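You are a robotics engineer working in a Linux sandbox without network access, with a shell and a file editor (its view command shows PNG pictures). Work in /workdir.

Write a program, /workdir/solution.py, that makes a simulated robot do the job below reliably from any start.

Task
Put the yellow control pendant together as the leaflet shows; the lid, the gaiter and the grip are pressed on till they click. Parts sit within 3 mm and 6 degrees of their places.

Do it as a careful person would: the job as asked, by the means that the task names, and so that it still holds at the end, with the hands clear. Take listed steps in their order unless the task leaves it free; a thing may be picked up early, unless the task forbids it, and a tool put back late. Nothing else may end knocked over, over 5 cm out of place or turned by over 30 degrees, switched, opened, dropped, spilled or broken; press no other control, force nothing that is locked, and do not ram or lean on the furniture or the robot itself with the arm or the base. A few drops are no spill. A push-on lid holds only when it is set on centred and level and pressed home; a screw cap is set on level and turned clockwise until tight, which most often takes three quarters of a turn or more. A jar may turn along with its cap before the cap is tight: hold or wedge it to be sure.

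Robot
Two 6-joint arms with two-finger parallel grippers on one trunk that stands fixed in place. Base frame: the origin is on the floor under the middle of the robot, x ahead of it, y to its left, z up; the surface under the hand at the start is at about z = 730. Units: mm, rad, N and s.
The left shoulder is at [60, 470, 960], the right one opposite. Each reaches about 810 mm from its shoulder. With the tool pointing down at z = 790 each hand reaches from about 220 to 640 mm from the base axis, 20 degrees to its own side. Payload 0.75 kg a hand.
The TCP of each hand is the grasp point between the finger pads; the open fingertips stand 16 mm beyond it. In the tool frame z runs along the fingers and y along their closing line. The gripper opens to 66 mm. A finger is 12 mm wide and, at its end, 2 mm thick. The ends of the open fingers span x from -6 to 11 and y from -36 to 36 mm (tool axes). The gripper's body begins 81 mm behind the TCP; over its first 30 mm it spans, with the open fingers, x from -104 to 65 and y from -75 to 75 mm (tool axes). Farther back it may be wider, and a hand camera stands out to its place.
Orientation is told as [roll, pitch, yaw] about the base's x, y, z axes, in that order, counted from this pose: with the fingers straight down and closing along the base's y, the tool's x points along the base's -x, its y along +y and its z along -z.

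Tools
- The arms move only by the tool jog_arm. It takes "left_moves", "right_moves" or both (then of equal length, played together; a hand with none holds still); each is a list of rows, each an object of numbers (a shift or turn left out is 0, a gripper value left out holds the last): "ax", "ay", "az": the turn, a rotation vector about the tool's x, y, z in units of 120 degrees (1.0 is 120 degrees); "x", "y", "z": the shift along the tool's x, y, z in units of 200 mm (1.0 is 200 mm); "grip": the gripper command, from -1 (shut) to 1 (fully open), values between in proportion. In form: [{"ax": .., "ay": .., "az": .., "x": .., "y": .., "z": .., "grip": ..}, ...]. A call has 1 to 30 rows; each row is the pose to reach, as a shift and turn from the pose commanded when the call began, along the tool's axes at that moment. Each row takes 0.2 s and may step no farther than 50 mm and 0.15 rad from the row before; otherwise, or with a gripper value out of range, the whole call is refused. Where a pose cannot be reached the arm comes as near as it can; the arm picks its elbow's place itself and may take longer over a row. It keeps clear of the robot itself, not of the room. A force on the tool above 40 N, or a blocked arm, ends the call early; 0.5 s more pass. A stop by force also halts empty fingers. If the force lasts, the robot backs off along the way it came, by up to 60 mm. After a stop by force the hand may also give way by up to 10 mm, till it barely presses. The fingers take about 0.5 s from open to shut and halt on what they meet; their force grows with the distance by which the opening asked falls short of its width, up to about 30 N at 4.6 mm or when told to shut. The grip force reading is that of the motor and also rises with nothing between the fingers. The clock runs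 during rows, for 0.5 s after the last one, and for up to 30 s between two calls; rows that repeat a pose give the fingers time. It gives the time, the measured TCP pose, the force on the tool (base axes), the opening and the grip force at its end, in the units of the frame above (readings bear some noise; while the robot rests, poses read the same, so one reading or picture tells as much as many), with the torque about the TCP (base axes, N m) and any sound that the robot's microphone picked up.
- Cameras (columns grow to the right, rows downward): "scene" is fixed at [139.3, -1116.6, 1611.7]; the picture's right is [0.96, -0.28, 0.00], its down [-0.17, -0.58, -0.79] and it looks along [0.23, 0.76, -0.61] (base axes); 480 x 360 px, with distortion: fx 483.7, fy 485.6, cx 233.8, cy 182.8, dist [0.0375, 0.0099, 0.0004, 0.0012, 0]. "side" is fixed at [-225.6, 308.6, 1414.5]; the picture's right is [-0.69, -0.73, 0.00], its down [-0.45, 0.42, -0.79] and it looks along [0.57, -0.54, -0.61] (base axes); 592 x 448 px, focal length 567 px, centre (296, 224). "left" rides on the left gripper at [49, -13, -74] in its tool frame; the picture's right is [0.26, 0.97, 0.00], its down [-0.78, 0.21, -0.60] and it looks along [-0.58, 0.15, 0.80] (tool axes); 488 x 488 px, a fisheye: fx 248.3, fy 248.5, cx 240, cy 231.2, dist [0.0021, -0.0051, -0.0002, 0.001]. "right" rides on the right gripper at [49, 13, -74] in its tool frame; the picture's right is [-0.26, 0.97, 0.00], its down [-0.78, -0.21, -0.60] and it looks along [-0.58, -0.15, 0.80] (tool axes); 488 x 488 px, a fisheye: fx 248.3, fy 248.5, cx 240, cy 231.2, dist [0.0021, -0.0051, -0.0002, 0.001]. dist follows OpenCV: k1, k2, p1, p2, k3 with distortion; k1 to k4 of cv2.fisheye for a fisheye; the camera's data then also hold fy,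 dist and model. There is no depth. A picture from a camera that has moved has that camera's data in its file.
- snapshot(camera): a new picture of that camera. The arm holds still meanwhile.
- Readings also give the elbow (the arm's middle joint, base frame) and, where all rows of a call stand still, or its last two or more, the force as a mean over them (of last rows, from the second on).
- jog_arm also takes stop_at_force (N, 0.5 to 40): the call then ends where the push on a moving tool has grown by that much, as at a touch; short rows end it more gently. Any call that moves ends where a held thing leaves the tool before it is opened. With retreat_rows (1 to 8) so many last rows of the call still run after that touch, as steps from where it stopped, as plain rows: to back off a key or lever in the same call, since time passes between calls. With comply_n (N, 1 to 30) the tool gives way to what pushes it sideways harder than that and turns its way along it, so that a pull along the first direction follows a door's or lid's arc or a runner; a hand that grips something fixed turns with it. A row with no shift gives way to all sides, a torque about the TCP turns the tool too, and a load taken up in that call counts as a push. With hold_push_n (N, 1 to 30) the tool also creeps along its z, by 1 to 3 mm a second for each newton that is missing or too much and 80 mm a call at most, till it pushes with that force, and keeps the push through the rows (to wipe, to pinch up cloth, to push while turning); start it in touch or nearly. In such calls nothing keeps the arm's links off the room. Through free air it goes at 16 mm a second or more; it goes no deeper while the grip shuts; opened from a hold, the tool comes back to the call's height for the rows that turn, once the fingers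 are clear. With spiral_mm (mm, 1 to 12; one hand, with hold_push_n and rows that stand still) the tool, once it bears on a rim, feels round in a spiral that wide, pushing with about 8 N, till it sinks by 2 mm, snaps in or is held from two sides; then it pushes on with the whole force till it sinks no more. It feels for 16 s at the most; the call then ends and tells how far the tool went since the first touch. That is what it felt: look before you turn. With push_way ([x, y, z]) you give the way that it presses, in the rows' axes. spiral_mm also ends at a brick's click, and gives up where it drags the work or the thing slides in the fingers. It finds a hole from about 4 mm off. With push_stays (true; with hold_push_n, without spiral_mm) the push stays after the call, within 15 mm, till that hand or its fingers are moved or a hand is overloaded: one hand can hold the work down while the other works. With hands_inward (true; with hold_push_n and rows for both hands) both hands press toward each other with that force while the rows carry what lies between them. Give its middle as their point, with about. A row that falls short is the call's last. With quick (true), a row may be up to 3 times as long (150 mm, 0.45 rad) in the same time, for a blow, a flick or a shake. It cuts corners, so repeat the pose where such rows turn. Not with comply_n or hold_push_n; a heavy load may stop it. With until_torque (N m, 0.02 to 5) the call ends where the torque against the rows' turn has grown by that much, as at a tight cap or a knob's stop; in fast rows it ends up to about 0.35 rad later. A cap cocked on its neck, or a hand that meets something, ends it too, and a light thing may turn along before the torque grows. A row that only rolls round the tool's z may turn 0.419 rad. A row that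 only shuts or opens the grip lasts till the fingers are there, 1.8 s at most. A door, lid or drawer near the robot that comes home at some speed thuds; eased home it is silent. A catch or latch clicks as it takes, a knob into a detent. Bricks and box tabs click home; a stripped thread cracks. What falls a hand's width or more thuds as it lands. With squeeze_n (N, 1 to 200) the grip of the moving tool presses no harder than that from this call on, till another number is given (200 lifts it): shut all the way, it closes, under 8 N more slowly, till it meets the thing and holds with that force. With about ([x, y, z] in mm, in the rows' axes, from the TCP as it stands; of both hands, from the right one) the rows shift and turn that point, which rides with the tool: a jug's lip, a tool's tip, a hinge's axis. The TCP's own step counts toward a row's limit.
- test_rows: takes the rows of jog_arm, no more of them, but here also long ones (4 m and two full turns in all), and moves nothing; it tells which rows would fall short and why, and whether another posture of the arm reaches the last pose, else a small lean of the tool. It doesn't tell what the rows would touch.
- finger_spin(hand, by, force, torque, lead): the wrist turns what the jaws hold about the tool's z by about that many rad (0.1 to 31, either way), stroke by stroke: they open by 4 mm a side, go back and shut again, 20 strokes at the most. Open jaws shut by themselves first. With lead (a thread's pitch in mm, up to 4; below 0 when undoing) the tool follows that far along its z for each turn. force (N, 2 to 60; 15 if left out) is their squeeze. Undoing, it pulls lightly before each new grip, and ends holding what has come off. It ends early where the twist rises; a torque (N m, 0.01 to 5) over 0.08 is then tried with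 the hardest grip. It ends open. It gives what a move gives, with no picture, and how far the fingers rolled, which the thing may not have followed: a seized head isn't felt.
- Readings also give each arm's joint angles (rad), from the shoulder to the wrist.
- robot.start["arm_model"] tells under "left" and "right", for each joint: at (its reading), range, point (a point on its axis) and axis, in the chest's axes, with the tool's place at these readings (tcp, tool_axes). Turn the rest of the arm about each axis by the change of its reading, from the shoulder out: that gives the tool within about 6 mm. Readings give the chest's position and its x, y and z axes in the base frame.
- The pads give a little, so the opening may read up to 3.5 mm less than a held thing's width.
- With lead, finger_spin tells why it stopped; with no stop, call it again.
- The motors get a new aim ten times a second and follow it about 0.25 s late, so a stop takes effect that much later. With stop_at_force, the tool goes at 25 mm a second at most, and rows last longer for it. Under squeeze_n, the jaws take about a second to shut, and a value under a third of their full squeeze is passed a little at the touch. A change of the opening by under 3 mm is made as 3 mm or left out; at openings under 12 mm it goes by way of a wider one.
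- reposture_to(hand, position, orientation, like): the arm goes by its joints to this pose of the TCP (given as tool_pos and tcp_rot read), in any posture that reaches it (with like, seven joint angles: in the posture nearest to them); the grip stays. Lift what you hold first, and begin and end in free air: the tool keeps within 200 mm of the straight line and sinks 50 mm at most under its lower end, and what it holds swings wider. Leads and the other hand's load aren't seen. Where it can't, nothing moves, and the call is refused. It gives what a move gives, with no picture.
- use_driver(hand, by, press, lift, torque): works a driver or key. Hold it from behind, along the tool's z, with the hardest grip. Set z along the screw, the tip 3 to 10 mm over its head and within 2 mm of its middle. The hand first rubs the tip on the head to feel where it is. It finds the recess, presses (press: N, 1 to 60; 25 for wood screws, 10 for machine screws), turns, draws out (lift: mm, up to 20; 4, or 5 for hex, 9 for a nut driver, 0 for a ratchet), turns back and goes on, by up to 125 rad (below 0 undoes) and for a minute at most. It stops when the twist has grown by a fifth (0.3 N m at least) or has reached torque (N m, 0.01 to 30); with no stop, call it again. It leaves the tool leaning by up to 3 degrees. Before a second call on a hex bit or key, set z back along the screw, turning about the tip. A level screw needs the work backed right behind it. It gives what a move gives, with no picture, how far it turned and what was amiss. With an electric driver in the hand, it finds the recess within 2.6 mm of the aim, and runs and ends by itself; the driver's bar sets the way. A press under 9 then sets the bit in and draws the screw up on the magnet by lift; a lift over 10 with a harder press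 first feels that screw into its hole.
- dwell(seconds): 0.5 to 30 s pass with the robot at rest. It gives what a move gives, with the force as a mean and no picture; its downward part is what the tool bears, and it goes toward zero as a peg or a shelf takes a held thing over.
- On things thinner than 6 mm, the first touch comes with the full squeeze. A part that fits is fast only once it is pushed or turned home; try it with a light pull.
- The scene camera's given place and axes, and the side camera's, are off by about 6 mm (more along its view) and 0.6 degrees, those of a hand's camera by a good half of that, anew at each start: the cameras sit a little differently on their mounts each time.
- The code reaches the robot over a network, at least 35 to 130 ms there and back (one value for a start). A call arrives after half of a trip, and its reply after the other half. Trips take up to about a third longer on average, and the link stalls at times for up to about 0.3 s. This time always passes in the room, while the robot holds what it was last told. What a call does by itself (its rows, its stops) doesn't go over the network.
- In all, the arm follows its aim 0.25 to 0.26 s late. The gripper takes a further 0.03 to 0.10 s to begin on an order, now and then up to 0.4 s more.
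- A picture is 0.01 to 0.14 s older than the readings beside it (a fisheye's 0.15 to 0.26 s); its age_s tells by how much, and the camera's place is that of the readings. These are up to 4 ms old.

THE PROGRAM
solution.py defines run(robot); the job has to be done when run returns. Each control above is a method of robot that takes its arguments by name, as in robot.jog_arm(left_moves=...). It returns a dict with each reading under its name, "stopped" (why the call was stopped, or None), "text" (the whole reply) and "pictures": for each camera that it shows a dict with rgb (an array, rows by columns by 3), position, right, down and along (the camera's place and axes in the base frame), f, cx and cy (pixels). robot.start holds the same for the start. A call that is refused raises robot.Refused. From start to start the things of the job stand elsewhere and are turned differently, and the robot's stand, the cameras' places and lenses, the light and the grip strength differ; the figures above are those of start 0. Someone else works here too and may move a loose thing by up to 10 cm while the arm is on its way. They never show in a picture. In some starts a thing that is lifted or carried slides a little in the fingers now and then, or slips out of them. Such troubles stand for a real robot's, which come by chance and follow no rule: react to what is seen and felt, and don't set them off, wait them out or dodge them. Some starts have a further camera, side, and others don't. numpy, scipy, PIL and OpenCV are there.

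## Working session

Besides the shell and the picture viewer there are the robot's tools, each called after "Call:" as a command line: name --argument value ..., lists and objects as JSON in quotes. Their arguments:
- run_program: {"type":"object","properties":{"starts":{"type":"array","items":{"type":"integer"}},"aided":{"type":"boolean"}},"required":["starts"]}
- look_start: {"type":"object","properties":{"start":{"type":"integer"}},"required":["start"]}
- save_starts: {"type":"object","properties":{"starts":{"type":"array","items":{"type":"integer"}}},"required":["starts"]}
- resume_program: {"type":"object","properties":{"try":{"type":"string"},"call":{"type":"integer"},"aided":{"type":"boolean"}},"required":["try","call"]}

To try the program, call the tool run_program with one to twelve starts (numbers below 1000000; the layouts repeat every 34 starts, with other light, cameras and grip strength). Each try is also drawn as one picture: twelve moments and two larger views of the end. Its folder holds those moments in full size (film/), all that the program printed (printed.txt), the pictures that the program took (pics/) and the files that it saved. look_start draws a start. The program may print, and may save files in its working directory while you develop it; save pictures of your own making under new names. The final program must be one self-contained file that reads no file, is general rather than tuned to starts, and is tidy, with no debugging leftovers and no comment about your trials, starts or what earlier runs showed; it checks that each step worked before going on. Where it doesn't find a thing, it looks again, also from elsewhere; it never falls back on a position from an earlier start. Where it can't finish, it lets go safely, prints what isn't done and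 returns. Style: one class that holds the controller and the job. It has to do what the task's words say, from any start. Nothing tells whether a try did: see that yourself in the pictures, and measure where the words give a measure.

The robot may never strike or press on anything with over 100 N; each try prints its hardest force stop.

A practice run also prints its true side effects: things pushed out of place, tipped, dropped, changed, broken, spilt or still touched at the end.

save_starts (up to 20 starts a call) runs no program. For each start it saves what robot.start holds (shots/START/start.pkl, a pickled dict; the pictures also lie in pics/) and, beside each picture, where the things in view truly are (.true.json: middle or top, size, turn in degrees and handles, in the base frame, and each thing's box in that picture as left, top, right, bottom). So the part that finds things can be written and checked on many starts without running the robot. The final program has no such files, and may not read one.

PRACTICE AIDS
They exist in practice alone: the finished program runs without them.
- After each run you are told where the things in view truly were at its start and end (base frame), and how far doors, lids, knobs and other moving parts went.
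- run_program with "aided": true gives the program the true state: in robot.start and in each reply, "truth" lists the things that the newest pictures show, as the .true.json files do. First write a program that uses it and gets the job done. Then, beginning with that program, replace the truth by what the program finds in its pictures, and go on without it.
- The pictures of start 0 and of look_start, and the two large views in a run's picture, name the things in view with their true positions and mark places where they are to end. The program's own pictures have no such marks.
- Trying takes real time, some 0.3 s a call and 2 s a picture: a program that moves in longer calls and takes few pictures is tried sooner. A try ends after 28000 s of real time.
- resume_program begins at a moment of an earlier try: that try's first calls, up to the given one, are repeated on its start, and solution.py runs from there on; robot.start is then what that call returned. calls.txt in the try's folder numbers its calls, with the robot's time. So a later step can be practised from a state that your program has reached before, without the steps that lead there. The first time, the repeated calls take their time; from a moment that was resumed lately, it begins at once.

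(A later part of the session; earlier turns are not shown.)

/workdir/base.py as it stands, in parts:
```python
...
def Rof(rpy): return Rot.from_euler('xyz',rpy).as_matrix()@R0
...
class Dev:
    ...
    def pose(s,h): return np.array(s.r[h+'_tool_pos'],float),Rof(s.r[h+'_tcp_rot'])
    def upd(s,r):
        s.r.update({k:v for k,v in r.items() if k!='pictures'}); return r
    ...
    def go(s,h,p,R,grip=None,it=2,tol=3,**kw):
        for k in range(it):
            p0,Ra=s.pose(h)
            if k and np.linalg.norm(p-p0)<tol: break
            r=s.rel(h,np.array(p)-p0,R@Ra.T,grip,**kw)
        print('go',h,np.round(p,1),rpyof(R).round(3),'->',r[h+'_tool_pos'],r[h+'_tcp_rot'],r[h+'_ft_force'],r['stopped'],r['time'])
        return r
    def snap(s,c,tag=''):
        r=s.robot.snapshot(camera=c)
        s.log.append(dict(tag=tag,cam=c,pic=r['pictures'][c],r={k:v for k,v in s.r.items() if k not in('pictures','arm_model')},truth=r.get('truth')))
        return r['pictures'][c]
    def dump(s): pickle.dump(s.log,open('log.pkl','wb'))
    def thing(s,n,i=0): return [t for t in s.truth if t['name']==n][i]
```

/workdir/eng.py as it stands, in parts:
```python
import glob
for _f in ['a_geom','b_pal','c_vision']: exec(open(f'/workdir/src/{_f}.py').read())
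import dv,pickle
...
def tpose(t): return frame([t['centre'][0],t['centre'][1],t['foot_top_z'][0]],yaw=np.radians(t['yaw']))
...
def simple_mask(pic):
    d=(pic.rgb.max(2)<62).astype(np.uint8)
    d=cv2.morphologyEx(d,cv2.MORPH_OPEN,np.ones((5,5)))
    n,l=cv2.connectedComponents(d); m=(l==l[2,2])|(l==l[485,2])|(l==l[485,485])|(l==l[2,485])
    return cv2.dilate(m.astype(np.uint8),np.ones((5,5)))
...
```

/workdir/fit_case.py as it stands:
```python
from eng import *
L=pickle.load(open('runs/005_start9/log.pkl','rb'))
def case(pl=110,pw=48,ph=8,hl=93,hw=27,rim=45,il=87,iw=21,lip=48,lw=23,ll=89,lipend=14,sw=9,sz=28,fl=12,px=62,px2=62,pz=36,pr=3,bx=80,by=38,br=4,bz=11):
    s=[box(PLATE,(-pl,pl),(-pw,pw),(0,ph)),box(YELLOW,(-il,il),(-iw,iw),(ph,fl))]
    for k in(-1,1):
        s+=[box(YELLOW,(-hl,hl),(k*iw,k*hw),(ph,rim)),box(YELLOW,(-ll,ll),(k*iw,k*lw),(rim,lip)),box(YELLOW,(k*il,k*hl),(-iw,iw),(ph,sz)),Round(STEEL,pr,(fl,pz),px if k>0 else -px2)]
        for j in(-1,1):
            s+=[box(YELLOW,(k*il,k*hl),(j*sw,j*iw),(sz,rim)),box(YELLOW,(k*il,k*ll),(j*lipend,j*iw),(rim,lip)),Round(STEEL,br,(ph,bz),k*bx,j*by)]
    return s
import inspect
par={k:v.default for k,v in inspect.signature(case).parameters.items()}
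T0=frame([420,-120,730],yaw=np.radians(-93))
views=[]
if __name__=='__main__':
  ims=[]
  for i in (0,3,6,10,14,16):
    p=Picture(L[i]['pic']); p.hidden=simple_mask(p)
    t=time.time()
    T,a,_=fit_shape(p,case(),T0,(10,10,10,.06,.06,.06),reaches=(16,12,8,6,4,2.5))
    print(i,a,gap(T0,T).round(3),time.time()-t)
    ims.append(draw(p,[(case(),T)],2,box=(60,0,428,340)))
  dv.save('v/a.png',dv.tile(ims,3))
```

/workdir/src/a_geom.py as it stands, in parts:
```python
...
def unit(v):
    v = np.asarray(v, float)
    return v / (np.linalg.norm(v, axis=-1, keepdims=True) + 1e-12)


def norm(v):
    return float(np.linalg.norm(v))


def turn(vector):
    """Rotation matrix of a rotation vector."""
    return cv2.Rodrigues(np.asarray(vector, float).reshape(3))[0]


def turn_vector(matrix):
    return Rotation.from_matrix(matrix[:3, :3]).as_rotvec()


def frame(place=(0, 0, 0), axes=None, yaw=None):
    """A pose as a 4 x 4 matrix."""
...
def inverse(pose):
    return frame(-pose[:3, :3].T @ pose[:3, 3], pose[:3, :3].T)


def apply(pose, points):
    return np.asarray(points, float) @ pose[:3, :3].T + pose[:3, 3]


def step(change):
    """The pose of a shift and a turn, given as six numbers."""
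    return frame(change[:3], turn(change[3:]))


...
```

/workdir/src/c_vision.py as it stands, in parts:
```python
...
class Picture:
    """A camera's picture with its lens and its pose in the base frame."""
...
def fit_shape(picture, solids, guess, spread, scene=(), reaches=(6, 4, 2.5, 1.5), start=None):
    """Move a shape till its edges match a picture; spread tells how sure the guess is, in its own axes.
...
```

View /workdir/v/a.png

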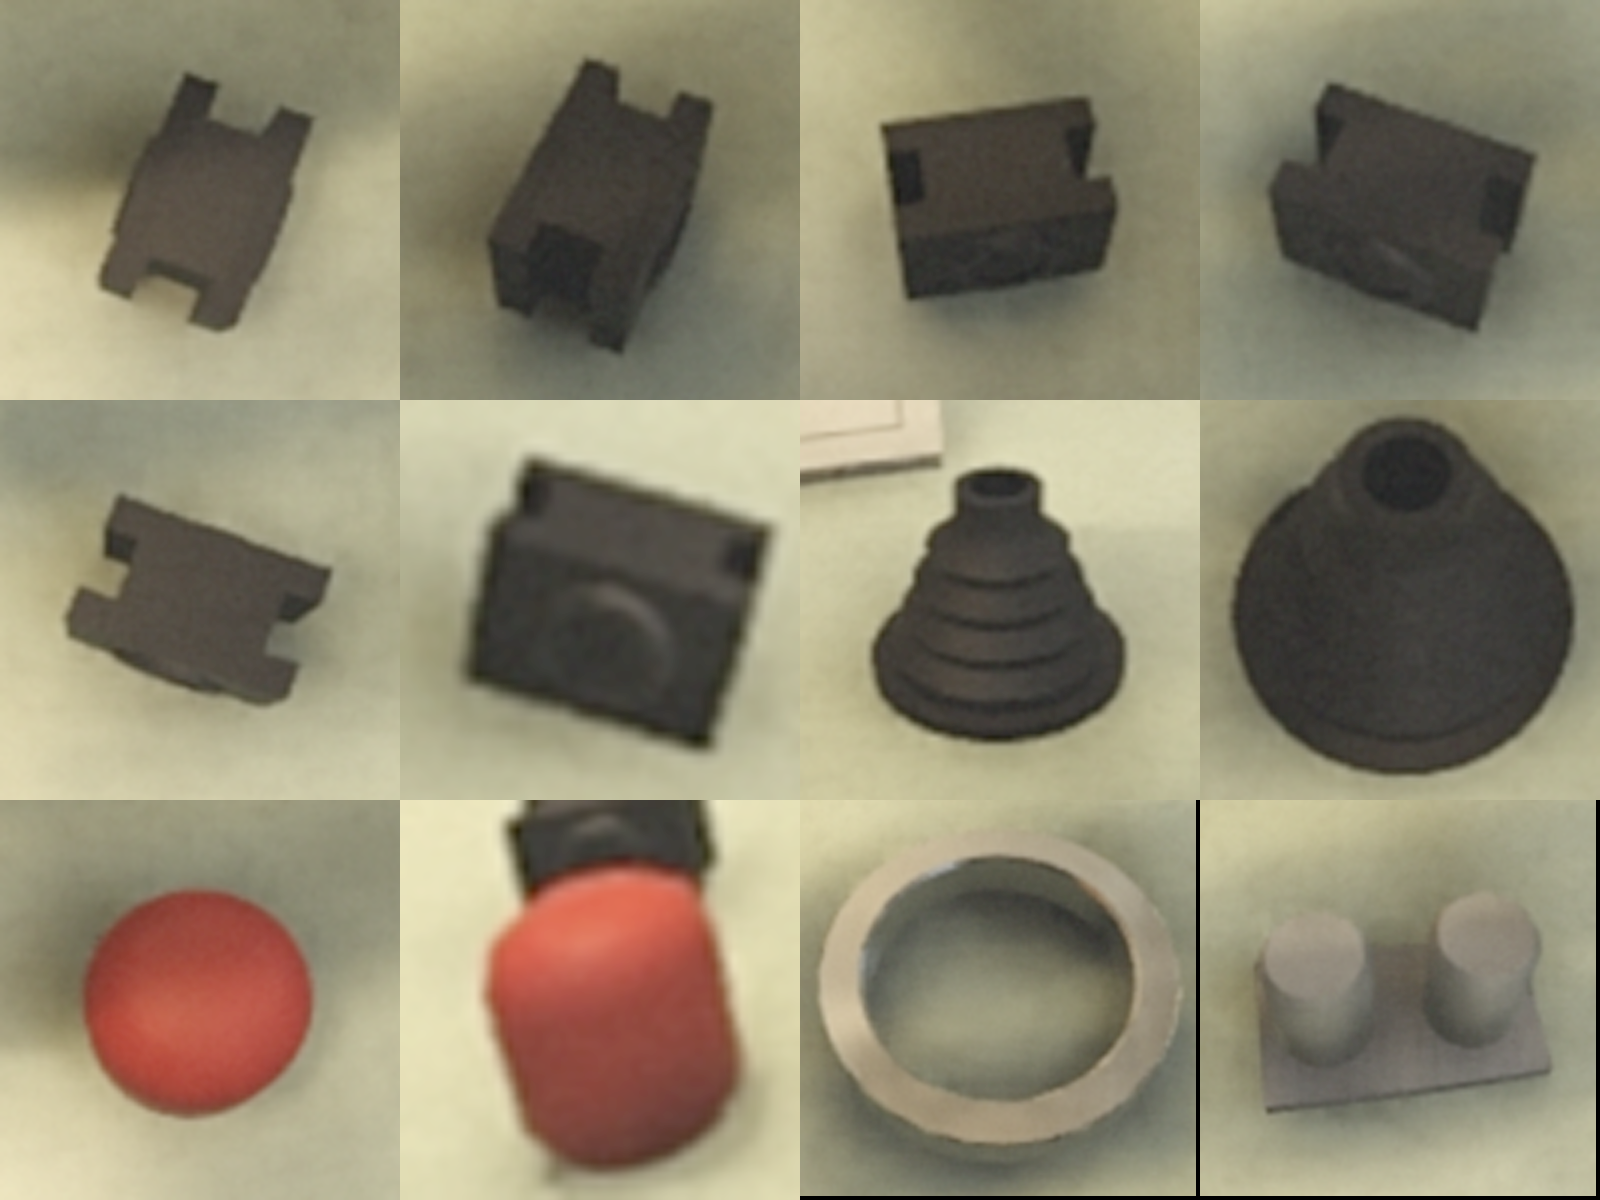

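```bash
cd /workdir; cat > solution.py <<'E'
import sys; sys.path.insert(0,'/workdir')
from base import *
def run(robot):
    d=Dev(robot); rng=np.random.default_rng(1)
    d.go('left',[300,300,1000],Rof([0,0,0]))
    C=d.thing('pendant case'); c=np.array(C['centre'])
    d.go('right',[c[0],c[1],900],Rof([0,0,0]))
    d.go('right',[c[0]+10,c[1],812],Rof([0,0,0]))
    d.snap('right','step')
    for ax in range(3):
        for sg,n in((1,8),(-1,16),(1,8)):
            for k in range(n):
                row={'xyz'[ax]:sg*1.0/200}
                r=d.upd(robot.jog_arm(right_moves=[row,row]))
                print(ax,sg,r['right_tool_pos'],r['right_tcp_rot'],r['right_joint angles'],r['right_ft_force'])
                d.snap('right','step')
    for k in range(40):
        yaw=rng.uniform(-1.7,1.7); tl=rng.uniform(-.5,.15)
        p=c+[rng.uniform(-20,30),rng.uniform(-70,70),rng.uniform(70,130)]
        rad=np.arctan2(p[1]+470,p[0]-60)
        R=Rot.from_rotvec(tl*np.array([-np.sin(rad),np.cos(rad),0])).as_matrix()@Rof([0,0,yaw])
        p0,Ra=d.pose('right')
        d.go('right',p+rng.normal(0,15,3)+[0,0,25],R@Rot.from_rotvec(rng.normal(0,.08,3)).as_matrix(),it=1)
        d.log.append(dict(tag='via',r=dict(d.r,pictures=None,arm_model=None,scene=None,left=None,right=None,side=None)))
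        d.go('right',p,R,it=1)
        d.snap('right','pose')
    d.dump()
E
```

```text
(no output)
```

Call:
run_program --starts '[9]' --aided true

```text
start 9: the program ran to its end; ended at 290 s after 318 calls; force stops 0; side effects: none; picture: runs/006_start9/film.png
truly, at the start (base frame, mm): pendant case middle [420.0, -120.0, 754.0], turned -93.0 degrees; slot grommet middle [305.0, -92.0, 739.0], turned 56.0 degrees; damper ring middle [305.0, -226.0, 736.0], turned -5.0 degrees; slot grommet middle [420.0, -288.0, 739.0], turned 146.0 degrees; damper ring middle [532.0, -399.0, 736.0], turned -166.0 degrees; joystick board middle [400.0, 126.0, 779.0], turned -76.0 degrees; rubber keypad middle [412.0, -349.0, 744.0], turned -92.0 degrees; lid gasket middle [508.0, 139.0, 744.0], turned -88.0 degrees; clamp collar middle [256.0, -299.0, 734.0], turned 2.0 degrees; pendant lid middle [269.0, 81.0, 738.0], turned -102.0 degrees; stick gaiter middle [506.0, -297.0, 747.0], turned -117.0 degrees; stick grip middle [279.0, -152.0, 743.0], turned 17.0 degrees; wooden board rest middle [470.0, 138.0, 736.0], turned -88.0 degrees; pendant leaflet middle [672.0, -84.0, 863.0], turned -89.0 degrees
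truly, at the end (base frame, mm): pendant case middle [420.0, -120.0, 754.0], turned -93.0 degrees; slot grommet middle [305.0, -92.0, 739.0], turned 56.0 degrees; damper ring middle [305.0, -226.0, 736.0], turned -5.0 degrees; slot grommet middle [420.0, -288.0, 739.0], turned 146.0 degrees; damper ring middle [532.0, -399.0, 736.0], turned -166.0 degrees; joystick board middle [400.0, 126.0, 779.0], turned -76.0 degrees; rubber keypad middle [412.0, -349.0, 744.0], turned -92.0 degrees; lid gasket middle [508.0, 139.0, 744.0], turned -88.0 degrees; clamp collar middle [256.0, -299.0, 734.0], turned 2.0 degrees; pendant lid middle [269.0, 81.0, 738.0], turned -102.0 degrees; stick gaiter middle [506.0, -297.0, 747.0], turned -117.0 degrees; stick grip middle [279.0, -152.0, 743.0], turned 17.0 degrees; pendant leaflet middle [672.0, -84.0, 863.0], turned -89.0 degrees; wooden board rest middle [470.0, 138.0, 736.0], turned -88.0 degrees
2.5, -2.3, -0.2] None 251.3
go right [406.3 -77.1 873.9] [-0.004 -0.015  1.103] -> [403.4, -73.9, 874.9] [-0.003, -0.016, 1.115] [-3.3, -3.0, 0.0] None 252.7
go right [419.9 -79.9 853.8] [ 0.161 -0.021 -0.066] -> [421.6, -78.9, 843.7] [0.147, -0.012, -0.056] [3.2, 2.8, -0.9] None 255.8
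go right [410.7 -81.  840.7] [ 0.117 -0.091 -0.077] -> [412.9, -82.1, 842.1] [0.119, -0.091, -0.087] [3.0, 2.5, -0.6] None 257.0
go right [414.3 -89.3 860.7] [ 0.125 -0.097  0.337] -> [411.8, -87.1, 859.9] [0.128, -0.102, 0.333] [2.8, 2.0, -0.7] None 258.9
go right [401.8 -73.4 827.1] [ 0.076 -0.159  0.412] -> [405.4, -73.1, 842.1] [0.084, -0.182, 0.415] [1.1, 0.4, 1.1] None 260.4
go right [400.8 -88.5 872.4] [-0.1   -0.181 -0.163] -> [399.7, -93.7, 866.3] [-0.112, -0.173, -0.166] [-2.2, -2.9, -0.3] None 262.7
go right [419.1 -95.4 836.2] [ 0.076 -0.047 -0.208] -> [420.5, -90.6, 841.8] [0.084, -0.052, -0.211] [-0.3, 0.6, 1.3] None 264.1
go right [437.2 -68.2 909.5] [-0.192 -0.263  1.063] -> [436.7, -70.9, 894.4] [-0.188, -0.239, 1.056] [2.4, 2.7, -1.2] None 267.4
go right [447.2 -76.3 882.8] [-0.091 -0.252  1.144] -> [444.2, -75.1, 892.7] [-0.096, -0.265, 1.15] [-2.3, -3.1, -0.1] None 268.8
go right [407.9 -41.5 884.9] [ 0.076 -0.071 -0.067] -> [410.8, -43.8, 884.1] [0.073, -0.07, -0.057] [-2.0, -2.6, -0.6] None 272.1
go right [419.2 -51.8 848.4] [ 0.068 -0.05  -0.081] -> [418.3, -46.4, 852.8] [0.083, -0.059, -0.08] [0.8, 0.5, 1.5] None 273.5
go right [393.3 -98.7 854.9] [-0.21  -0.191  1.544] -> [391.3, -99.2, 844.2] [-0.195, -0.173, 1.536] [2.0, 2.8, -0.5] None 277.4
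go right [413.9 -90.4 837. ] [-0.055 -0.058  1.572] -> [413.6, -91.8, 845.3] [-0.061, -0.063, 1.572] [-2.6, -1.9, -0.1] None 278.9
go right [ 416.1 -178.5  903.6] [ 0.287 -0.347  0.296] -> [416.9, -176.5, 897.6] [0.29, -0.337, 0.302] [2.6, 2.2, -0.6] None 282.2
go right [ 404.6 -160.6  883.5] [ 0.172 -0.445  0.348] -> [407.7, -162.9, 885.9] [0.171, -0.45, 0.34] [2.0, 1.5, -1.0] None 283.6
go right [ 422.6 -144.3  877.1] [ 0.016 -0.22   0.759] -> [419.0, -145.4, 880.5] [0.021, -0.223, 0.75] [-1.8, -1.8, 0.2] None 285.5
go right [ 425.7 -153.5  847.5] [ 0.002 -0.3    0.708] -> [428.3, -148.1, 852.6] [0.002, -0.314, 0.724] [1.3, -0.1, 1.7] None 286.7
go right [ 446.1 -165.3  845.2] [-0.033 -0.128  0.573] -> [441.5, -168.1, 840.2] [-0.035, -0.115, 0.578] [-2.5, -1.6, 0.3] None 288.4
go right [ 443.5 -162.4  830.2] [ 0.026 -0.132  0.484] -> [445.8, -161.9, 831.6] [0.019, -0.138, 0.482] [-2.4, -1.6, 1.0] None 289.6
```

```bash
cd /workdir; sed -n 3,99p runs/006_start9/printed.txt | awk 'NR<=34 || (NR>66 && NR%1==0)' | cut -c1-150
```

```text
go right [ 430. -120.  812.] [0. 0. 0.] -> [429.8, -120.1, 811.1] [0.004, 0.0, -0.002] [0.9, 0.7, -0.4] None 9.6
0 1 [429.0, -120.9, 809.9] [0.002, 0.0, -0.002] [0.757, 0.716, 0.0, 1.333, 0.002, 1.094, 0.757] [0.8, 1.3, 0.1]
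0 1 [428.5, -121.5, 808.9] [0.0, 0.002, -0.002] [0.757, 0.716, 0.0, 1.337, 0.002, 1.093, 0.757] [1.4, 0.8, 0.7]
0 1 [427.7, -122.2, 807.5] [-0.002, 0.003, -0.002] [0.757, 0.716, 0.0, 1.342, 0.002, 1.089, 0.757] [2.3, 0.7, -0.1]
0 1 [427.0, -122.8, 806.2] [-0.003, 0.005, -0.002] [0.757, 0.716, 0.0, 1.346, 0.002, 1.087, 0.757] [1.7, 0.9, -0.4]
0 1 [426.6, -123.1, 806.2] [-0.005, 0.007, -0.002] [0.757, 0.716, 0.0, 1.347, 0.002, 1.089, 0.757] [0.6, 0.7, 0.0]
0 1 [425.7, -123.9, 805.6] [-0.007, 0.009, -0.001] [0.757, 0.716, 0.0, 1.349, 0.002, 1.089, 0.757] [3.0, 1.4, 0.1]
0 1 [425.2, -124.2, 804.5] [-0.007, 0.009, -0.001] [0.757, 0.716, 0.0, 1.354, 0.002, 1.086, 0.757] [2.0, 1.5, -0.1]
0 1 [423.2, -124.6, 803.0] [-0.01, 0.012, -0.002] [0.759, 0.716, 0.0, 1.36, 0.002, 1.082, 0.761] [2.8, 1.9, -0.9]
0 -1 [423.1, -124.7, 803.0] [-0.01, 0.012, -0.002] [0.759, 0.714, 0.0, 1.361, 0.002, 1.082, 0.761] [2.3, 0.7, -0.7]
0 -1 [422.9, -124.8, 803.0] [-0.01, 0.012, -0.002] [0.759, 0.714, 0.0, 1.361, 0.002, 1.084, 0.761] [0.0, 0.1, -1.1]
0 -1 [422.3, -125.1, 803.2] [-0.012, 0.016, -0.002] [0.759, 0.714, 0.0, 1.361, 0.002, 1.087, 0.761] [-1.0, -1.9, 0.0]
0 -1 [422.5, -124.8, 803.6] [-0.012, 0.016, -0.002] [0.759, 0.714, 0.0, 1.358, 0.002, 1.089, 0.761] [-1.6, -1.2, 0.3]
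0 -1 [423.6, -123.8, 804.8] [-0.011, 0.012, -0.001] [0.759, 0.714, 0.0, 1.354, 0.002, 1.091, 0.761] [-2.7, -1.9, 0.1]
0 -1 [424.8, -122.9, 806.5] [-0.009, 0.01, -0.001] [0.759, 0.714, 0.0, 1.347, 0.002, 1.094, 0.761] [-2.4, -1.8, 1.3]
0 -1 [425.2, -123.0, 806.6] [-0.007, 0.01, -0.002] [0.759, 0.714, 0.0, 1.347, 0.002, 1.094, 0.759] [-2.2, -2.3, 0.3]
0 -1 [426.5, -122.8, 807.5] [-0.007, 0.009, -0.002] [0.757, 0.716, 0.0, 1.34, 0.002, 1.096, 0.757] [-2.8, -1.2, 0.5]
0 -1 [427.0, -122.7, 807.4] [-0.007, 0.009, -0.002] [0.757, 0.717, 0.0, 1.339, 0.002, 1.098, 0.757] [-2.7, -2.0, -0.1]
0 -1 [428.0, -123.5, 807.2] [-0.007, 0.009, -0.002] [0.754, 0.717, 0.0, 1.339, 0.002, 1.098, 0.754] [-3.4, -2.2, 0.8]
0 -1 [429.3, -123.3, 808.0] [-0.007, 0.009, -0.002] [0.754, 0.721, 0.0, 1.33, 0.002, 1.103, 0.752] [-2.4, -2.5, 0.2]
0 -1 [429.7, -123.1, 807.9] [-0.007, 0.009, -0.002] [0.752, 0.723, 0.0, 1.328, 0.002, 1.105, 0.752] [-2.4, -1.6, -0.4]
0 -1 [430.9, -122.5, 807.9] [-0.007, 0.009, -0.002] [0.752, 0.726, 0.0, 1.319, 0.002, 1.108, 0.75] [-2.5, -2.8, -0.6]
0 -1 [431.9, -123.2, 807.9] [-0.007, 0.009, -0.002] [0.75, 0.728, 0.0, 1.318, 0.002, 1.108, 0.749] [-2.7, -2.1, 0.4]
0 -1 [433.3, -122.8, 807.0] [-0.007, 0.01, 0.0] [0.749, 0.733, 0.0, 1.309, 0.002, 1.112, 0.747] [-2.8, -2.4, 0.6]
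0 -1 [433.5, -122.7, 807.1] [-0.007, 0.009, 0.0] [0.749, 0.733, 0.0, 1.307, 0.002, 1.112, 0.747] [-3.3, -1.6, 0.4]
0 1 [433.7, -122.7, 807.1] [-0.007, 0.009, -0.002] [0.749, 0.733, 0.0, 1.307, 0.002, 1.112, 0.747] [-2.8, -1.5, 0.2]
0 1 [434.1, -122.2, 807.2] [-0.005, 0.009, -0.002] [0.749, 0.735, 0.0, 1.307, 0.002, 1.112, 0.747] [-0.3, -0.2, 0.3]
0 1 [434.3, -122.1, 807.1] [-0.005, 0.007, -0.002] [0.749, 0.735, 0.0, 1.307, 0.002, 1.11, 0.747] [0.3, 0.0, 0.9]
0 1 [433.6, -122.7, 806.2] [-0.005, 0.009, -0.002] [0.749, 0.735, 0.0, 1.311, 0.002, 1.107, 0.747] [1.7, 1.4, -0.1]
0 1 [432.9, -123.0, 805.3] [-0.007, 0.008, -0.002] [0.749, 0.735, 0.0, 1.314, 0.002, 1.105, 0.747] [1.6, 1.5, -0.1]
0 1 [432.5, -124.0, 804.1] [-0.009, 0.01, -0.002] [0.749, 0.735, 0.0, 1.318, 0.002, 1.103, 0.747] [1.6, 2.3, -1.6]
0 1 [431.8, -124.4, 803.4] [-0.009, 0.012, -0.002] [0.749, 0.735, 0.0, 1.321, 0.002, 1.101, 0.747] [1.3, 2.0, -0.2]
0 1 [431.1, -125.1, 802.3] [-0.011, 0.012, -0.002] [0.749, 0.733, 0.0, 1.326, 0.002, 1.098, 0.747] [2.7, 1.8, -1.2]
1 1 [430.7, -124.9, 802.3] [-0.011, 0.014, -0.002] [0.749, 0.733, 0.0, 1.326, 0.002, 1.098, 0.749] [1.1, 1.8, 0.2]
2 1 [429.1, -126.5, 804.1] [-0.011, 0.012, -0.002] [0.749, 0.723, 0.0, 1.34, 0.002, 1.094, 0.749] [-1.6, -2.0, 0.0]
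2 1 [429.4, -126.2, 804.0] [-0.009, 0.011, -0.002] [0.749, 0.723, 0.0, 1.34, 0.002, 1.093, 0.749] [-1.6, -1.2, 0.8]
2 1 [429.8, -125.7, 804.0] [-0.005, 0.009, -0.002] [0.749, 0.723, 0.0, 1.34, 0.002, 1.089, 0.749] [-1.2, -0.8, -0.6]
2 1 [430.0, -125.6, 804.0] [-0.005, 0.009, 0.0] [0.749, 0.723, 0.0, 1.34, 0.002, 1.089, 0.749] [-2.6, -2.4, 0.6]
2 1 [430.0, -125.2, 803.0] [-0.005, 0.009, 0.0] [0.749, 0.726, 0.0, 1.339, 0.002, 1.087, 0.749] [-1.2, -1.3, 1.3]
2 1 [430.4, -124.6, 802.7] [-0.003, 0.005, 0.0] [0.749, 0.726, 0.0, 1.339, 0.002, 1.082, 0.749] [-1.6, -0.5, 1.4]
2 1 [430.6, -124.9, 801.5] [-0.003, 0.007, 0.0] [0.749, 0.73, 0.0, 1.339, 0.002, 1.082, 0.749] [-0.8, -1.7, 0.2]
2 -1 [430.5, -124.8, 801.4] [-0.003, 0.007, 0.0] [0.75, 0.73, 0.0, 1.339, 0.002, 1.082, 0.749] [-1.2, -1.4, 0.2]
2 -1 [430.5, -124.8, 801.3] [-0.003, 0.007, 0.0] [0.75, 0.73, 0.0, 1.339, 0.002, 1.082, 0.749] [-1.0, -1.2, 0.1]
2 -1 [430.2, -125.0, 801.3] [-0.005, 0.007, 0.0] [0.75, 0.73, 0.0, 1.339, 0.002, 1.084, 0.749] [-0.8, -1.1, -0.1]
2 -1 [429.2, -125.3, 801.4] [-0.009, 0.012, 0.0] [0.75, 0.73, 0.0, 1.339, 0.002, 1.089, 0.749] [-1.8, -1.7, -0.1]
2 -1 [429.3, -125.2, 801.4] [-0.009, 0.01, 0.0] [0.75, 0.73, 0.0, 1.339, 0.002, 1.089, 0.749] [-0.4, -0.6, 0.2]
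2 -1 [429.3, -125.2, 801.5] [-0.009, 0.012, 0.0] [0.75, 0.73, 0.0, 1.337, 0.002, 1.089, 0.749] [0.4, 0.1, -1.0]
2 -1 [428.7, -125.6, 801.6] [-0.011, 0.014, 0.0] [0.75, 0.73, 0.0, 1.337, 0.002, 1.093, 0.749] [-1.1, -0.4, -1.2]
2 -1 [428.8, -125.9, 801.9] [-0.012, 0.014, 0.0] [0.75, 0.73, 0.0, 1.337, 0.002, 1.094, 0.749] [-0.5, 0.1, -0.7]
2 -1 [428.5, -126.1, 802.0] [-0.014, 0.016, 0.0] [0.75, 0.73, 0.0, 1.337, 0.002, 1.098, 0.749] [0.6, 0.2, -0.3]
2 -1 [427.4, -126.9, 802.0] [-0.017, 0.019, 0.0] [0.75, 0.73, 0.0, 1.337, 0.002, 1.103, 0.749] [0.2, -0.6, -1.1]
2 -1 [427.5, -126.7, 802.3] [-0.015, 0.019, 0.0] [0.75, 0.728, 0.0, 1.337, 0.002, 1.103, 0.749] [0.8, 0.4, -1.0]
2 -1 [427.4, -126.8, 802.5] [-0.017, 0.019, 0.0] [0.75, 0.728, 0.0, 1.335, 0.002, 1.103, 0.749] [1.1, -0.3, -1.3]
2 -1 [427.1, -126.9, 802.9] [-0.019, 0.022, 0.0] [0.75, 0.728, 0.0, 1.335, 0.002, 1.108, 0.749] [-0.8, -0.4, -1.6]
2 -1 [427.0, -127.0, 803.2] [-0.019, 0.022, 0.0] [0.75, 0.728, 0.0, 1.335, 0.002, 1.11, 0.749] [0.8, 0.3, -0.8]
2 -1 [427.1, -126.9, 803.3] [-0.019, 0.022, 0.0] [0.75, 0.728, 0.0, 1.335, 0.002, 1.11, 0.749] [1.3, 0.7, -1.8]
2 -1 [426.8, -127.1, 803.6] [-0.021, 0.024, 0.0] [0.75, 0.726, 0.0, 1.335, 0.002, 1.114, 0.749] [0.7, 0.4, -1.4]
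2 1 [426.6, -127.3, 804.0] [-0.021, 0.024, 0.0] [0.75, 0.726, 0.0, 1.333, 0.002, 1.114, 0.749] [0.7, 0.9, -0.6]
2 1 [426.8, -127.0, 804.3] [-0.019, 0.022, 0.0] [0.75, 0.726, 0.0, 1.333, 0.002, 1.112, 0.749] [1.6, 1.5, -1.3]
2 1 [427.0, -126.8, 804.5] [-0.019, 0.022, 0.0] [0.75, 0.726, 0.0, 1.333, 0.002, 1.112, 0.749] [0.5, 1.2, -0.2]
2 1 [427.5, -126.5, 804.7] [-0.018, 0.021, 0.0] [0.75, 0.726, 0.0, 1.333, 0.002, 1.11, 0.749] [0.4, -0.3, -0.9]
2 1 [427.7, -126.2, 804.9] [-0.018, 0.019, 0.0] [0.752, 0.724, 0.0, 1.333, 0.002, 1.11, 0.749] [-0.1, -0.8, -1.1]
2 1 [428.7, -125.3, 804.9] [-0.012, 0.014, 0.0] [0.752, 0.724, 0.0, 1.333, 0.002, 1.103, 0.749] [1.1, 0.9, -1.3]
2 1 [428.9, -125.2, 804.9] [-0.01, 0.014, 0.0] [0.752, 0.724, 0.0, 1.333, 0.002, 1.103, 0.749] [0.4, -0.7, 0.0]
2 1 [429.1, -124.9, 804.9] [-0.011, 0.012, 0.0] [0.752, 0.724, 0.0, 1.333, 0.002, 1.101, 0.75] [-0.7, -0.4, -0.5]
```

```bash
cd /workdir; cat > src/d_arm.py <<'E'
# ---------------------------------------------------------------- arms

JOINTS = [0, 1, 3, 4, 5, 6]


class Linkage:
    """The six turning joints of one arm, as the robot's own model tells them."""

    def __init__(self, model, chest):
        self.rest = np.array(model["at"])[JOINTS]
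        self.limits = np.array(model["range"])[JOINTS]
        self.points = np.array(model["point"])[JOINTS] + chest
        self.axes = unit(np.array(model["axis"])[JOINTS])
        axes = Rotation.from_matrix(np.array(model["tool_axes"]).T).as_matrix()
        self.tool = frame(np.array(model["tcp"]) + chest, axes)
        self.shoulder = self.points[1]

    def chain(self, angles):
        """The tool's pose, and a point and the axis of each joint."""
        moved, points, axes = np.eye(4), np.empty((6, 3)), np.empty((6, 3))
        for i, (point, axis) in enumerate(zip(self.points, self.axes)):
            points[i], axes[i] = apply(moved, point), moved[:3, :3] @ axis
            rotation = turn(axis * (angles[i] - self.rest[i]))
            moved = moved @ frame(point - rotation @ point, rotation)
        return moved @ self.tool, points, axes

    def pose(self, angles):
        return self.chain(angles)[0]

    def rates(self, angles):
        """The tool's pose and its shift and turn for each joint's turn, in base axes."""
        pose, points, axes = self.chain(angles)
        return pose, np.hstack([np.cross(axes, pose[:3, 3] - points), axes]).T

    def solve(self, target, seed):
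        """Joint angles near the seed that reach a pose, or None."""
        angles, scale = np.array(seed, float), np.array([1, 1, 1, 200, 200, 200])
        for _ in range(40):
            pose, rates = self.rates(angles)
            miss = scale * np.r_[target[:3, 3] - pose[:3, 3], turn_vector(target[:3, :3] @ pose[:3, :3].T)]
            if norm(miss) < 0.02:
                return angles
            rates = rates * scale[:, None]
            change = np.linalg.solve(rates.T @ rates + np.eye(6), rates.T @ miss)
            angles = angles + change * min(1, 0.4 / np.abs(change).max())
            angles[2] = max(angles[2], 0.01)
        return None
E
sed -i "s/'c_vision'\]/'c_vision','d_arm']/" eng.py
cat > t2.py <<'E'
from fit_case import *
import sys
par,Ts=pickle.load(open('case_fit.pkl','rb'))
run=sys.argv[1]
L=pickle.load(open(f'runs/{run}/log.pkl','rb'))
sol=case(**par); out=[]
for i,e in enumerate(L):
    if e['tag']=='via': out.append(dict(tag='via',q=np.array(e['r']['right_joint angles'])[JOINTS])); continue
    T0=tpose(thing(e['truth'],'pendant case'))
    p=Picture(e['pic']); p.hidden=simple_mask(p)
    T,a,inf=fit_shape(p,sol,T0,(10,10,10,.06,.06,.06),reaches=(20,16,12,8,6,4,2.5,1.5,1.5))
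    out.append(dict(tag=e['tag'],q=np.array(e['r']['right_joint angles'])[JOINTS],cam=p.pose,T=T,T0=T0,a=a,inf=inf,r={k:v for k,v in e['r'].items() if k.startswith('right_')}))
pickle.dump(out,open(f'cal_{run}.pkl','wb'))
print([round(o['a'],2) for o in out if 'a' in o])
E
time python3 t2.py 006_start9
```

```text
[0.69, 0.68, 0.67, 0.6, 0.7, 0.71, 0.69, 0.68, 0.69, 0.69, 0.7, 0.7, 0.69, 0.68, 0.7, 0.69, 0.61, 0.61, 0.65, 0.69, 0.68, 0.69, 0.7, 0.7, 0.7, 0.69, 0.71, 0.71, 0.68, 0.69, 0.68, 0.7, 0.7, 0.69, 0.67, 0.66, 0.66, 0.68, 0.67, 0.66, 0.67, 0.67, 0.67, 0.7, 0.68, 0.66, 0.64, 0.64, 0.66, 0.72, 0.7, 0.68, 0.67, 0.65, 0.67, 0.68, 0.67, 0.68, 0.67, 0.67, 0.68, 0.71, 0.73, 0.68, 0.69, 0.67, 0.69, 0.68, 0.69, 0.66, 0.67, 0.68, 0.68, 0.69, 0.69, 0.7, 0.69, 0.67, 0.67, 0.73, 0.73, 0.74, 0.72, 0.73, 0.72, 0.72, 0.72, 0.69, 0.65, 0.64, 0.65, 0.65, 0.64, 0.64, 0.68, 0.68, 0.67, 0.68, 0.76, 0.75, 0.59, 0.7, 0.71, 0.66, 0.66, 0.73, 0.77, 0.73, 0.66, 0.71, 0.71, 0.75, 0.73, 0.74, 0.68, 0.64, 0.68, 0.77, 0.66, 0.7, 0.71, 0.69, 0.7, 0.74, 0.65, 0.74, 0.77, 0.67, 0.66, 0.74, 0.65, 0.67, 0.67, 0.67, 0.72, 0.61, 0.7]
real	0m41.656s
user	0m40.423s
sys	0m1.237s
```

```bash
cd /workdir; cat > t3.py <<'E'
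from eng import *
np.set_printoptions(precision=3,suppress=True,linewidth=170)
S=pickle.load(open('shots/9/start.pkl','rb'))
K=Linkage(S['arm_model']['right'],np.array([0,0,960.]))
D=pickle.load(open('cal_006_start9.pkl','rb'))
Q=np.radians(.1)
def tool(r): return frame(r['right_tool_pos'],Rotation.from_euler('xyz',r['right_tcp_rot']).as_matrix()@TOOL_DOWN)
prev=None
for d in D:
    d['q']=np.round(d['q']/Q)*Q
    if prev is not None: d['dq']=d['q']-prev
    prev=d['q']
    if 'T' in d: d['C']=d['T0']@inverse(d['T'])@d['cam']
V=[d for d in D if 'T' in d]
for d in V[::25]:
    print(gap(K.pose(d['q']),tool(d['r'])),(inverse(K.pose(d['q']))@d['cam'])[:3].ravel())
M=inverse(K.pose(V[0]['q']))@V[0]['cam']
P=[d for d in V if d['tag']=='pose']
for d in P[:12]:
    qt=K.solve(d['C']@inverse(M),d['q']); print(d['q'],np.degrees(qt-d['q']),np.sign(d['dq']))
def grav(q):
    pose,pts,ax=K.chain(q)
    ms=[(2,(pts[1]+pts[2])/2,.8),(3,(pts[2]+pts[3])/2,.35),(4,(pts[3]+pts[4])/2,.4),(5,(pts[4]+pts[5])/2,.12),(6,apply(pose,[0,0,-100]),.6)]
    return np.array([sum(m*9.81e-3*ax[j]@np.cross(c-pts[j],-UP) for k,c,m in ms if j<k) for j in range(6)])
for d in P: d['g']=grav(d['q'])
def res(x,mode,raw=False):
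    out=[]
    for d in P:
        q=d['q']+x[:6]
        if 'g' in mode: q=q+x[18:24]*d['g']
        if 'b' in mode: q=q+x[24:30]*np.sign(d['dq'])
        if 's' in mode: q=q+x[30:36]*np.tanh(d['g']/0.05)
        if 'l' in mode: q=q+x[36:42]*(d['q']-P[0]['q'])
        if 'h' in mode: q=q+x[42:48]*np.sin(2*d['q'])+x[48:54]*np.cos(2*d['q'])
        C=K.pose(q)@M@step(x[6:12]); Cm=d['T0']@step(x[12:18])@inverse(d['T0'])@d['C']
        a=C@inverse(M); b=Cm@inverse(M)
        out.append(np.r_[b[:3,3]-a[:3,3],turn_vector(b[:3,:3]@a[:3,:3].T)*150])
    if raw: return np.array(out)
    return np.r_[np.ravel(out),x[:6]*3,x[6:9]/8,x[9:12]*60,x[12:15]/[1,1,3],x[15:18]*[500,500,80],x[18:]*3]
if __name__=='__main__':
  for mode in ['','g','b','gb','gbs','gbsl','gbsh']:
    r=least_squares(res,np.zeros(54),args=(mode,),loss='soft_l1',f_scale=0.5,max_nfev=12)
    print(mode,res(r.x,mode,True).std(0)); x=r.x
    print('  off',np.degrees(x[:6]),'mount',x[6:12],'case',x[12:18]); print('  g',np.degrees(x[18:24]),'b',np.degrees(x[24:30]),'s',np.degrees(x[30:36]),'l',x[36:42])
E
python3 t3.py
```

```text
[-0.44   0.21  -0.565 -0.003 -0.     0.   ] [ -0.256  -0.775  -0.578  47.701   0.967  -0.206  -0.152  13.215  -0.001  -0.598   0.802 -74.837]
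[ 0.05  -0.417  0.598  0.001  0.001  0.002] [ -0.257  -0.776  -0.576  48.139   0.966  -0.205  -0.154  12.844   0.002  -0.596   0.803 -73.703]
[-0.422  0.006  0.12  -0.001 -0.     0.002] [ -0.257  -0.775  -0.577  47.838   0.966  -0.207  -0.153  13.013  -0.     -0.597   0.802 -74.162]
[-0.364 -0.278 -0.167 -0.001 -0.001  0.   ] [ -0.256  -0.776  -0.577  48.021   0.967  -0.205  -0.153  13.08    0.001  -0.597   0.802 -74.168]
[-0.081 -0.247  0.229 -0.     0.002  0.   ] [ -0.256  -0.776  -0.576  48.23    0.967  -0.205  -0.154  12.634   0.001  -0.596   0.803 -74.075]
[ 0.366  0.236 -0.244 -0.001  0.001 -0.001] [ -0.256  -0.776  -0.577  48.712   0.967  -0.205  -0.152  13.409  -0.     -0.596   0.803 -74.178]
[ 0.871  0.888  0.88  -0.002  1.487  0.831] [ 0.476  1.773 -2.539 -2.933  2.128 -0.239] [ 1.  1.  1.  1. -1.  1.]
[0.696 0.445 1.679 0.019 0.723 0.55 ] [ 0.627  1.361 -1.609 -3.384  1.523  0.618] [ 0.  0.  0. -1. -1.  1.]
[ 0.778  0.941  0.785 -0.002  1.569  0.833] [ 0.444  1.972 -3.058 -2.768  2.453 -0.346] [-1. -1.  1.  1. -1.  0.]
[0.801 0.646 1.288 0.003 1.292 0.405] [ 0.662  1.385 -1.674 -3.007  1.446  0.133] [ 1.  0.  1. -1.  1.  1.]
[0.672 0.44  1.599 0.002 0.934 0.644] [ 0.665  1.31  -1.479 -3.137  1.493  0.338] [-1. -1.  1.  1. -1. -1.]
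[ 0.735  0.768  1.159  0.     1.286 -0.485] [ 0.742  1.459 -1.857 -2.535  1.292  0.023] [ 1. -1.  1. -1. -1.  1.]
[ 0.654  0.583  1.37  -0.002  1.19   0.188] [ 0.65   1.379 -1.597 -2.886  1.281  0.067] [ 0.  1.  1.  1. -1.  1.]
[ 0.707  0.585  1.33   0.     1.297 -0.415] [ 0.721  1.208 -1.294 -2.686  0.811  0.082] [-1.  1. -1.  1.  1. -1.]
[ 0.775  0.614  1.52  -0.002  0.979  1.395] [ 0.313  1.025 -0.977 -2.57   1.211 -0.485] [-1. -1.  1. -1. -1.  1.]
[0.759 0.585 1.389 0.005 0.955 0.229] [ 0.537  1.562 -2.077 -2.861  1.773  0.137] [ 1. -1.  1. -1. -1.  1.]
[0.784 0.557 1.564 0.007 0.677 2.238] [ 0.374  1.133 -1.185 -2.116  1.697 -0.526] [ 1.  1. -1.  1.  1. -1.]
[ 0.74   0.464  1.714  0.     0.688 -0.024] [ 0.984  1.358 -1.62  -3.788  1.298  1.272] [-1.  1. -1. -1.  1. -1.]
 [0.758 1.328 0.931 0.401 0.343 0.214]
  off [ 0.243  0.84  -0.59  -2.     0.471 -0.306] mount [ 0.     0.001  0.    -0.007 -0.002 -0.009] case [ 0.    -0.     0.     0.002  0.009  0.   ]
  g [0. 0. 0. 0. 0. 0.] b [0. 0. 0. 0. 0. 0.] s [0. 0. 0. 0. 0. 0.] l [0. 0. 0. 0. 0. 0.]
g [0.947 1.358 1.408 0.521 0.596 0.503]
  off [-0.051  0.157 -0.013 -1.051  0.044 -0.599] mount [-0.     0.     0.    -0.008 -0.001 -0.012] case [-0.    -0.     0.    -0.003  0.007 -0.009]
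  g [-0.     0.081 -0.106  0.     0.031 -0.   ] b [0. 0. 0. 0. 0. 0.] s [0. 0. 0. 0. 0. 0.] l [0. 0. 0. 0. 0. 0.]
b [0.726 1.325 0.671 0.459 0.313 0.185]
  off [ 0.441  1.2   -1.251 -2.301  1.154 -0.492] mount [ 0.     0.03   0.022 -0.008 -0.003 -0.007] case [ 0.004 -0.003  0.002  0.002  0.002  0.007]
  g [-0.  0.  0. -0. -0.  0.] b [-0.002 -0.016 -0.016 -0.014  0.006  0.005] s [0. 0. 0. 0. 0. 0.] l [0. 0. 0. 0. 0. 0.]
gb [0.995 1.254 1.398 0.542 0.573 0.574]
  off [-0.061  0.155 -0.015 -1.044  0.047 -0.599] mount [-0.     0.     0.    -0.008 -0.001 -0.012] case [-0.    -0.     0.    -0.003  0.007 -0.009]
  g [ 0.     0.082 -0.105  0.     0.028 -0.   ] b [ 0.022 -0.008  0.002 -0.101 -0.    -0.093] s [0. 0. 0. 0. 0. 0.] l [0. 0. 0. 0. 0. 0.]
gbs [0.988 1.276 1.292 0.564 0.536 0.576]
  off [-0.063  0.149 -0.016 -1.041  0.047 -0.597] mount [-0.     0.     0.    -0.008 -0.001 -0.012] case [-0.    -0.     0.    -0.003  0.007 -0.009]
  g [ 0.     0.063 -0.107  0.     0.026 -0.   ] b [ 0.023 -0.008  0.003 -0.098  0.001 -0.093] s [-0.     0.149 -0.016  0.006  0.041 -0.   ] l [0. 0. 0. 0. 0. 0.]
gbsl [0.88  1.366 0.811 0.601 0.47  0.659]
  off [-0.076  0.13  -0.032 -1.025  0.036 -0.587] mount [-0.     0.     0.    -0.008 -0.001 -0.012] case [-0.    -0.     0.    -0.003  0.007 -0.008]
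  g [ 0.     0.061 -0.139  0.     0.016 -0.   ] b [ 0.017 -0.01   0.005 -0.084  0.005 -0.094] s [-0.     0.13  -0.032  0.005  0.001 -0.   ] l [-0.001 -0.004  0.003 -0.    -0.001  0.002]
gbsh [0.656 1.277 0.63  0.588 0.435 0.452]
  off [ 0.027  0.122 -0.054 -0.822  0.313 -0.143] mount [ 0.     0.     0.    -0.009 -0.005 -0.008] case [ 0.    -0.    -0.    -0.001  0.014 -0.001]
  g [ 0.     0.071 -0.144  0.     0.01   0.   ] b [-0.006 -0.01  -0.011 -0.082 -0.022  0.077] s [ 0.     0.122 -0.054  0.002 -0.071  0.   ] l [ 0. -0. -0. -0.  0. -0.]
```

```bash
cd /workdir; python3 - <<'E'
s=open('t3.py').read()
s=s.replace("    d['q']=np.round(d['q']/Q)*Q\n","    if 'r' in d: d['q']=K.solve(tool(d['r']),d['q'])\n")
s=s.replace("for d in P[:12]:","for d in P[:0]:").replace("for d in V[::25]:","for d in V[:3]:")
s=s.replace("r=least_squares(res,np.zeros(54),args=(mode,),loss='soft_l1',f_scale=0.5,max_nfev=12)","r=least_squares(res,np.zeros(54),args=(mode,),method='lm',x_scale='jac',max_nfev=400)")
open('t3.py','w').write(s)
E
python3 t3.py
```

```text
[ 0.     0.001  0.001 -0.     0.     0.   ] [ -0.255  -0.775  -0.578  48.126   0.967  -0.204  -0.154  13.201   0.002  -0.598   0.802 -74.247]
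[-0.  0.  0. -0. -0. -0.] [ -0.256  -0.776  -0.576  48.126   0.967  -0.204  -0.154  13.253   0.001  -0.597   0.803 -74.274]
[-0.     0.     0.001 -0.     0.    -0.   ] [ -0.256  -0.776  -0.577  48.175   0.967  -0.205  -0.153  13.104   0.001  -0.597   0.802 -74.203]
 [0.277 0.282 0.3   0.276 0.315 0.185]
  off [ 0.618  0.55  -0.788 -2.399  1.364 -0.514] mount [ 0.182  1.792  2.15  -0.004 -0.003 -0.002] case [ 0.989 -0.791  2.037  0.001  0.     0.007]
  g [0. 0. 0. 0. 0. 0.] b [0. 0. 0. 0. 0. 0.] s [0. 0. 0. 0. 0. 0.] l [0. 0. 0. 0. 0. 0.]
g [0.271 0.27  0.262 0.273 0.322 0.184]
  off [ 0.6    1.491 -1.064 -2.378  1.077 -0.533] mount [ 0.194  2.009  1.844 -0.004 -0.003 -0.002] case [ 0.515 -0.351 -0.416  0.     0.001  0.007]
  g [ 0.    -0.08   0.065 -1.194 -0.191  0.054] b [0. 0. 0. 0. 0. 0.] s [0. 0. 0. 0. 0. 0.] l [0. 0. 0. 0. 0. 0.]
b [0.279 0.278 0.299 0.277 0.309 0.179]
  off [ 0.619  0.555 -0.788 -2.403  1.363 -0.513] mount [ 0.181  1.789  2.152 -0.004 -0.003 -0.002] case [ 0.986 -0.788  2.006  0.001  0.     0.007]
  g [0. 0. 0. 0. 0. 0.] b [ 0.002 -0.007 -0.002  0.008  0.     0.025] s [0. 0. 0. 0. 0. 0.] l [0. 0. 0. 0. 0. 0.]
gb [0.272 0.268 0.262 0.274 0.317 0.178]
  off [ 0.601  1.479 -1.044 -2.383  1.083 -0.531] mount [ 0.194  2.009  1.846 -0.004 -0.003 -0.002] case [ 0.518 -0.354 -0.397  0.     0.001  0.007]
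  g [ 0.    -0.079  0.058 -1.701 -0.188  0.046] b [ 0.002 -0.004  0.001  0.009  0.001  0.025] s [0. 0. 0. 0. 0. 0.] l [0. 0. 0. 0. 0. 0.]
gbs [0.273 0.264 0.262 0.276 0.317 0.179]
  off [ 0.602  0.742 -0.524 -2.385  1.085 -0.532] mount [ 0.195  2.018  1.836 -0.004 -0.003 -0.002] case [ 0.514 -0.349 -0.389  0.     0.001  0.007]
  g [ 0.    -0.079  0.058 -0.013 -0.237  0.045] b [ 0.002 -0.004  0.001  0.011  0.002  0.025] s [ 0.     0.742 -0.524 -0.211  0.009  0.908] l [0. 0. 0. 0. 0. 0.]
gbsl [0.264 0.269 0.259 0.279 0.298 0.181]
  off [ 0.589  0.34  -0.533 -2.379  1.345 -0.485] mount [ 0.212  1.639  2.334 -0.005 -0.003 -0.002] case [ 0.34  -0.205 -0.615  0.     0.     0.006]
  g [ 0.     0.028 -0.015 -0.018  0.648  0.026] b [ 0.003 -0.005  0.001  0.015  0.002  0.026] s [ 0.     0.34  -0.533 -0.338  0.017  0.52 ] l [-0.002 -0.003  0.005 -0.017  0.009 -0.   ]
gbsh [0.257 0.227 0.252 0.294 0.287 0.168]
  off [ 1.111 -0.058  0.003 -1.146  1.23  -0.481] mount [ 0.206  1.757  2.137 -0.004 -0.003 -0.002] case [ 0.222 -0.101 -0.014 -0.     0.     0.006]
  g [ 0.     0.252 -0.432 -0.025  1.67  -0.009] b [ 0.002 -0.003  0.001  0.013 -0.007  0.018] s [ 0.    -0.058  0.003 -0.511  0.016 -0.17 ] l [0. 0. 0. 0. 0. 0.]
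```

```bash
cd /workdir
cat > solution.py <<'E'
import sys; sys.path.insert(0,'/workdir')
from eng import *
from base import Dev,Rof
def run(robot):
    d=Dev(robot); log=[]
    def tool(r,h): return frame(r[h+'_tool_pos'],Rof(r[h+'_tcp_rot']))
    for h,places in(('left',([330,150,900],)),('right',([420,-120,900],[300,-350,880]))):
        K=Linkage(robot.start['arm_model'][h],np.array([0,0,960.]))
        for p in places:
            r=d.upd(robot.reposture_to(hand=h,position=p,orientation=[0,0,0]))
            print(r['text'][:300])
            qc=K.solve(frame(p,TOOL_DOWN),np.array(r[h+'_joint angles'])[JOINTS])
            def to(qs,tag,**kw):
                nonlocal qc
                P=K.pose(qc); rows=[]
                for q in qs:
                    g=gap(P,K.pose(q)); rows.append(dict(zip(['x','y','z','ax','ay','az'],map(float,np.r_[g[:3]/200,g[3:]/np.radians(120)]))))
                r=d.upd(robot.jog_arm(**{h+'_moves':rows},**kw)); qc=np.array(qs[-1])
                q=K.solve(tool(r,h),qc)
                log.append(dict(h=h,tag=tag,qc=qc,q=q,f=r.get(h+'_mean force',r[h+'_ft_force']),m=r[h+'_moment'],t=r['time'],stop=r['stopped']))
                return r
            q0=qc.copy(); to([qc]*3,'rest')
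            for a in (.05,0,-.05,0,.05,0):
                to([q0+a*np.array([1,-1,1,1,1,1])]*2,'big')
            for a in np.r_[np.arange(0,-.05,-.004),np.arange(-.05,0,.004)]:
                to([q0+a*np.array([1,-1,1,1,1,1])]*1,'small')
            to([qc]*10,'wait')
            to([q0],'back')
        if h=='left':
            for g in (1,.5,0,-.5,-1,1):
                d.upd(robot.jog_arm(left_moves=[{'grip':g}]*4)); d.snap('left','finger')
            d.go('left',[300,300,1000],Rof([0,0,0]))
    for g in (1,.75,.5,.25,0,-.25,-.5,-.75,-1):
        r=d.upd(robot.jog_arm(right_moves=[{'grip':g}]*4)); d.snap('right','finger'); print(g,r['right_grip_width'],r['right_grasp_force'])
    c=np.array(d.thing('pendant case')['centre'])
    T=frame([c[0],c[1],860],TOOL_DOWN)
    def path(T,n):
        q=K.solve(T,qc); return [qc+(q-qc)*k/n for k in range(1,n+1)]
    to(path(T,12),'go')
    for z in np.r_[np.arange(790,690,-6),np.arange(700,790,10)]:
        r=to(path(frame([c[0],c[1],z],TOOL_DOWN),3)+[K.solve(frame([c[0],c[1],z],TOOL_DOWN),qc)]*3,'press')
        print(z,r['right_tool_pos'],r['right_tcp_rot'],r['right_mean force'],r['stopped'])
        if z%12==10: d.snap('right','press')
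        if r['stopped']: print(r['text']); break
    d.dump(); pickle.dump(log,open('fr.pkl','wb'))
E
```

```text
(no output)
```

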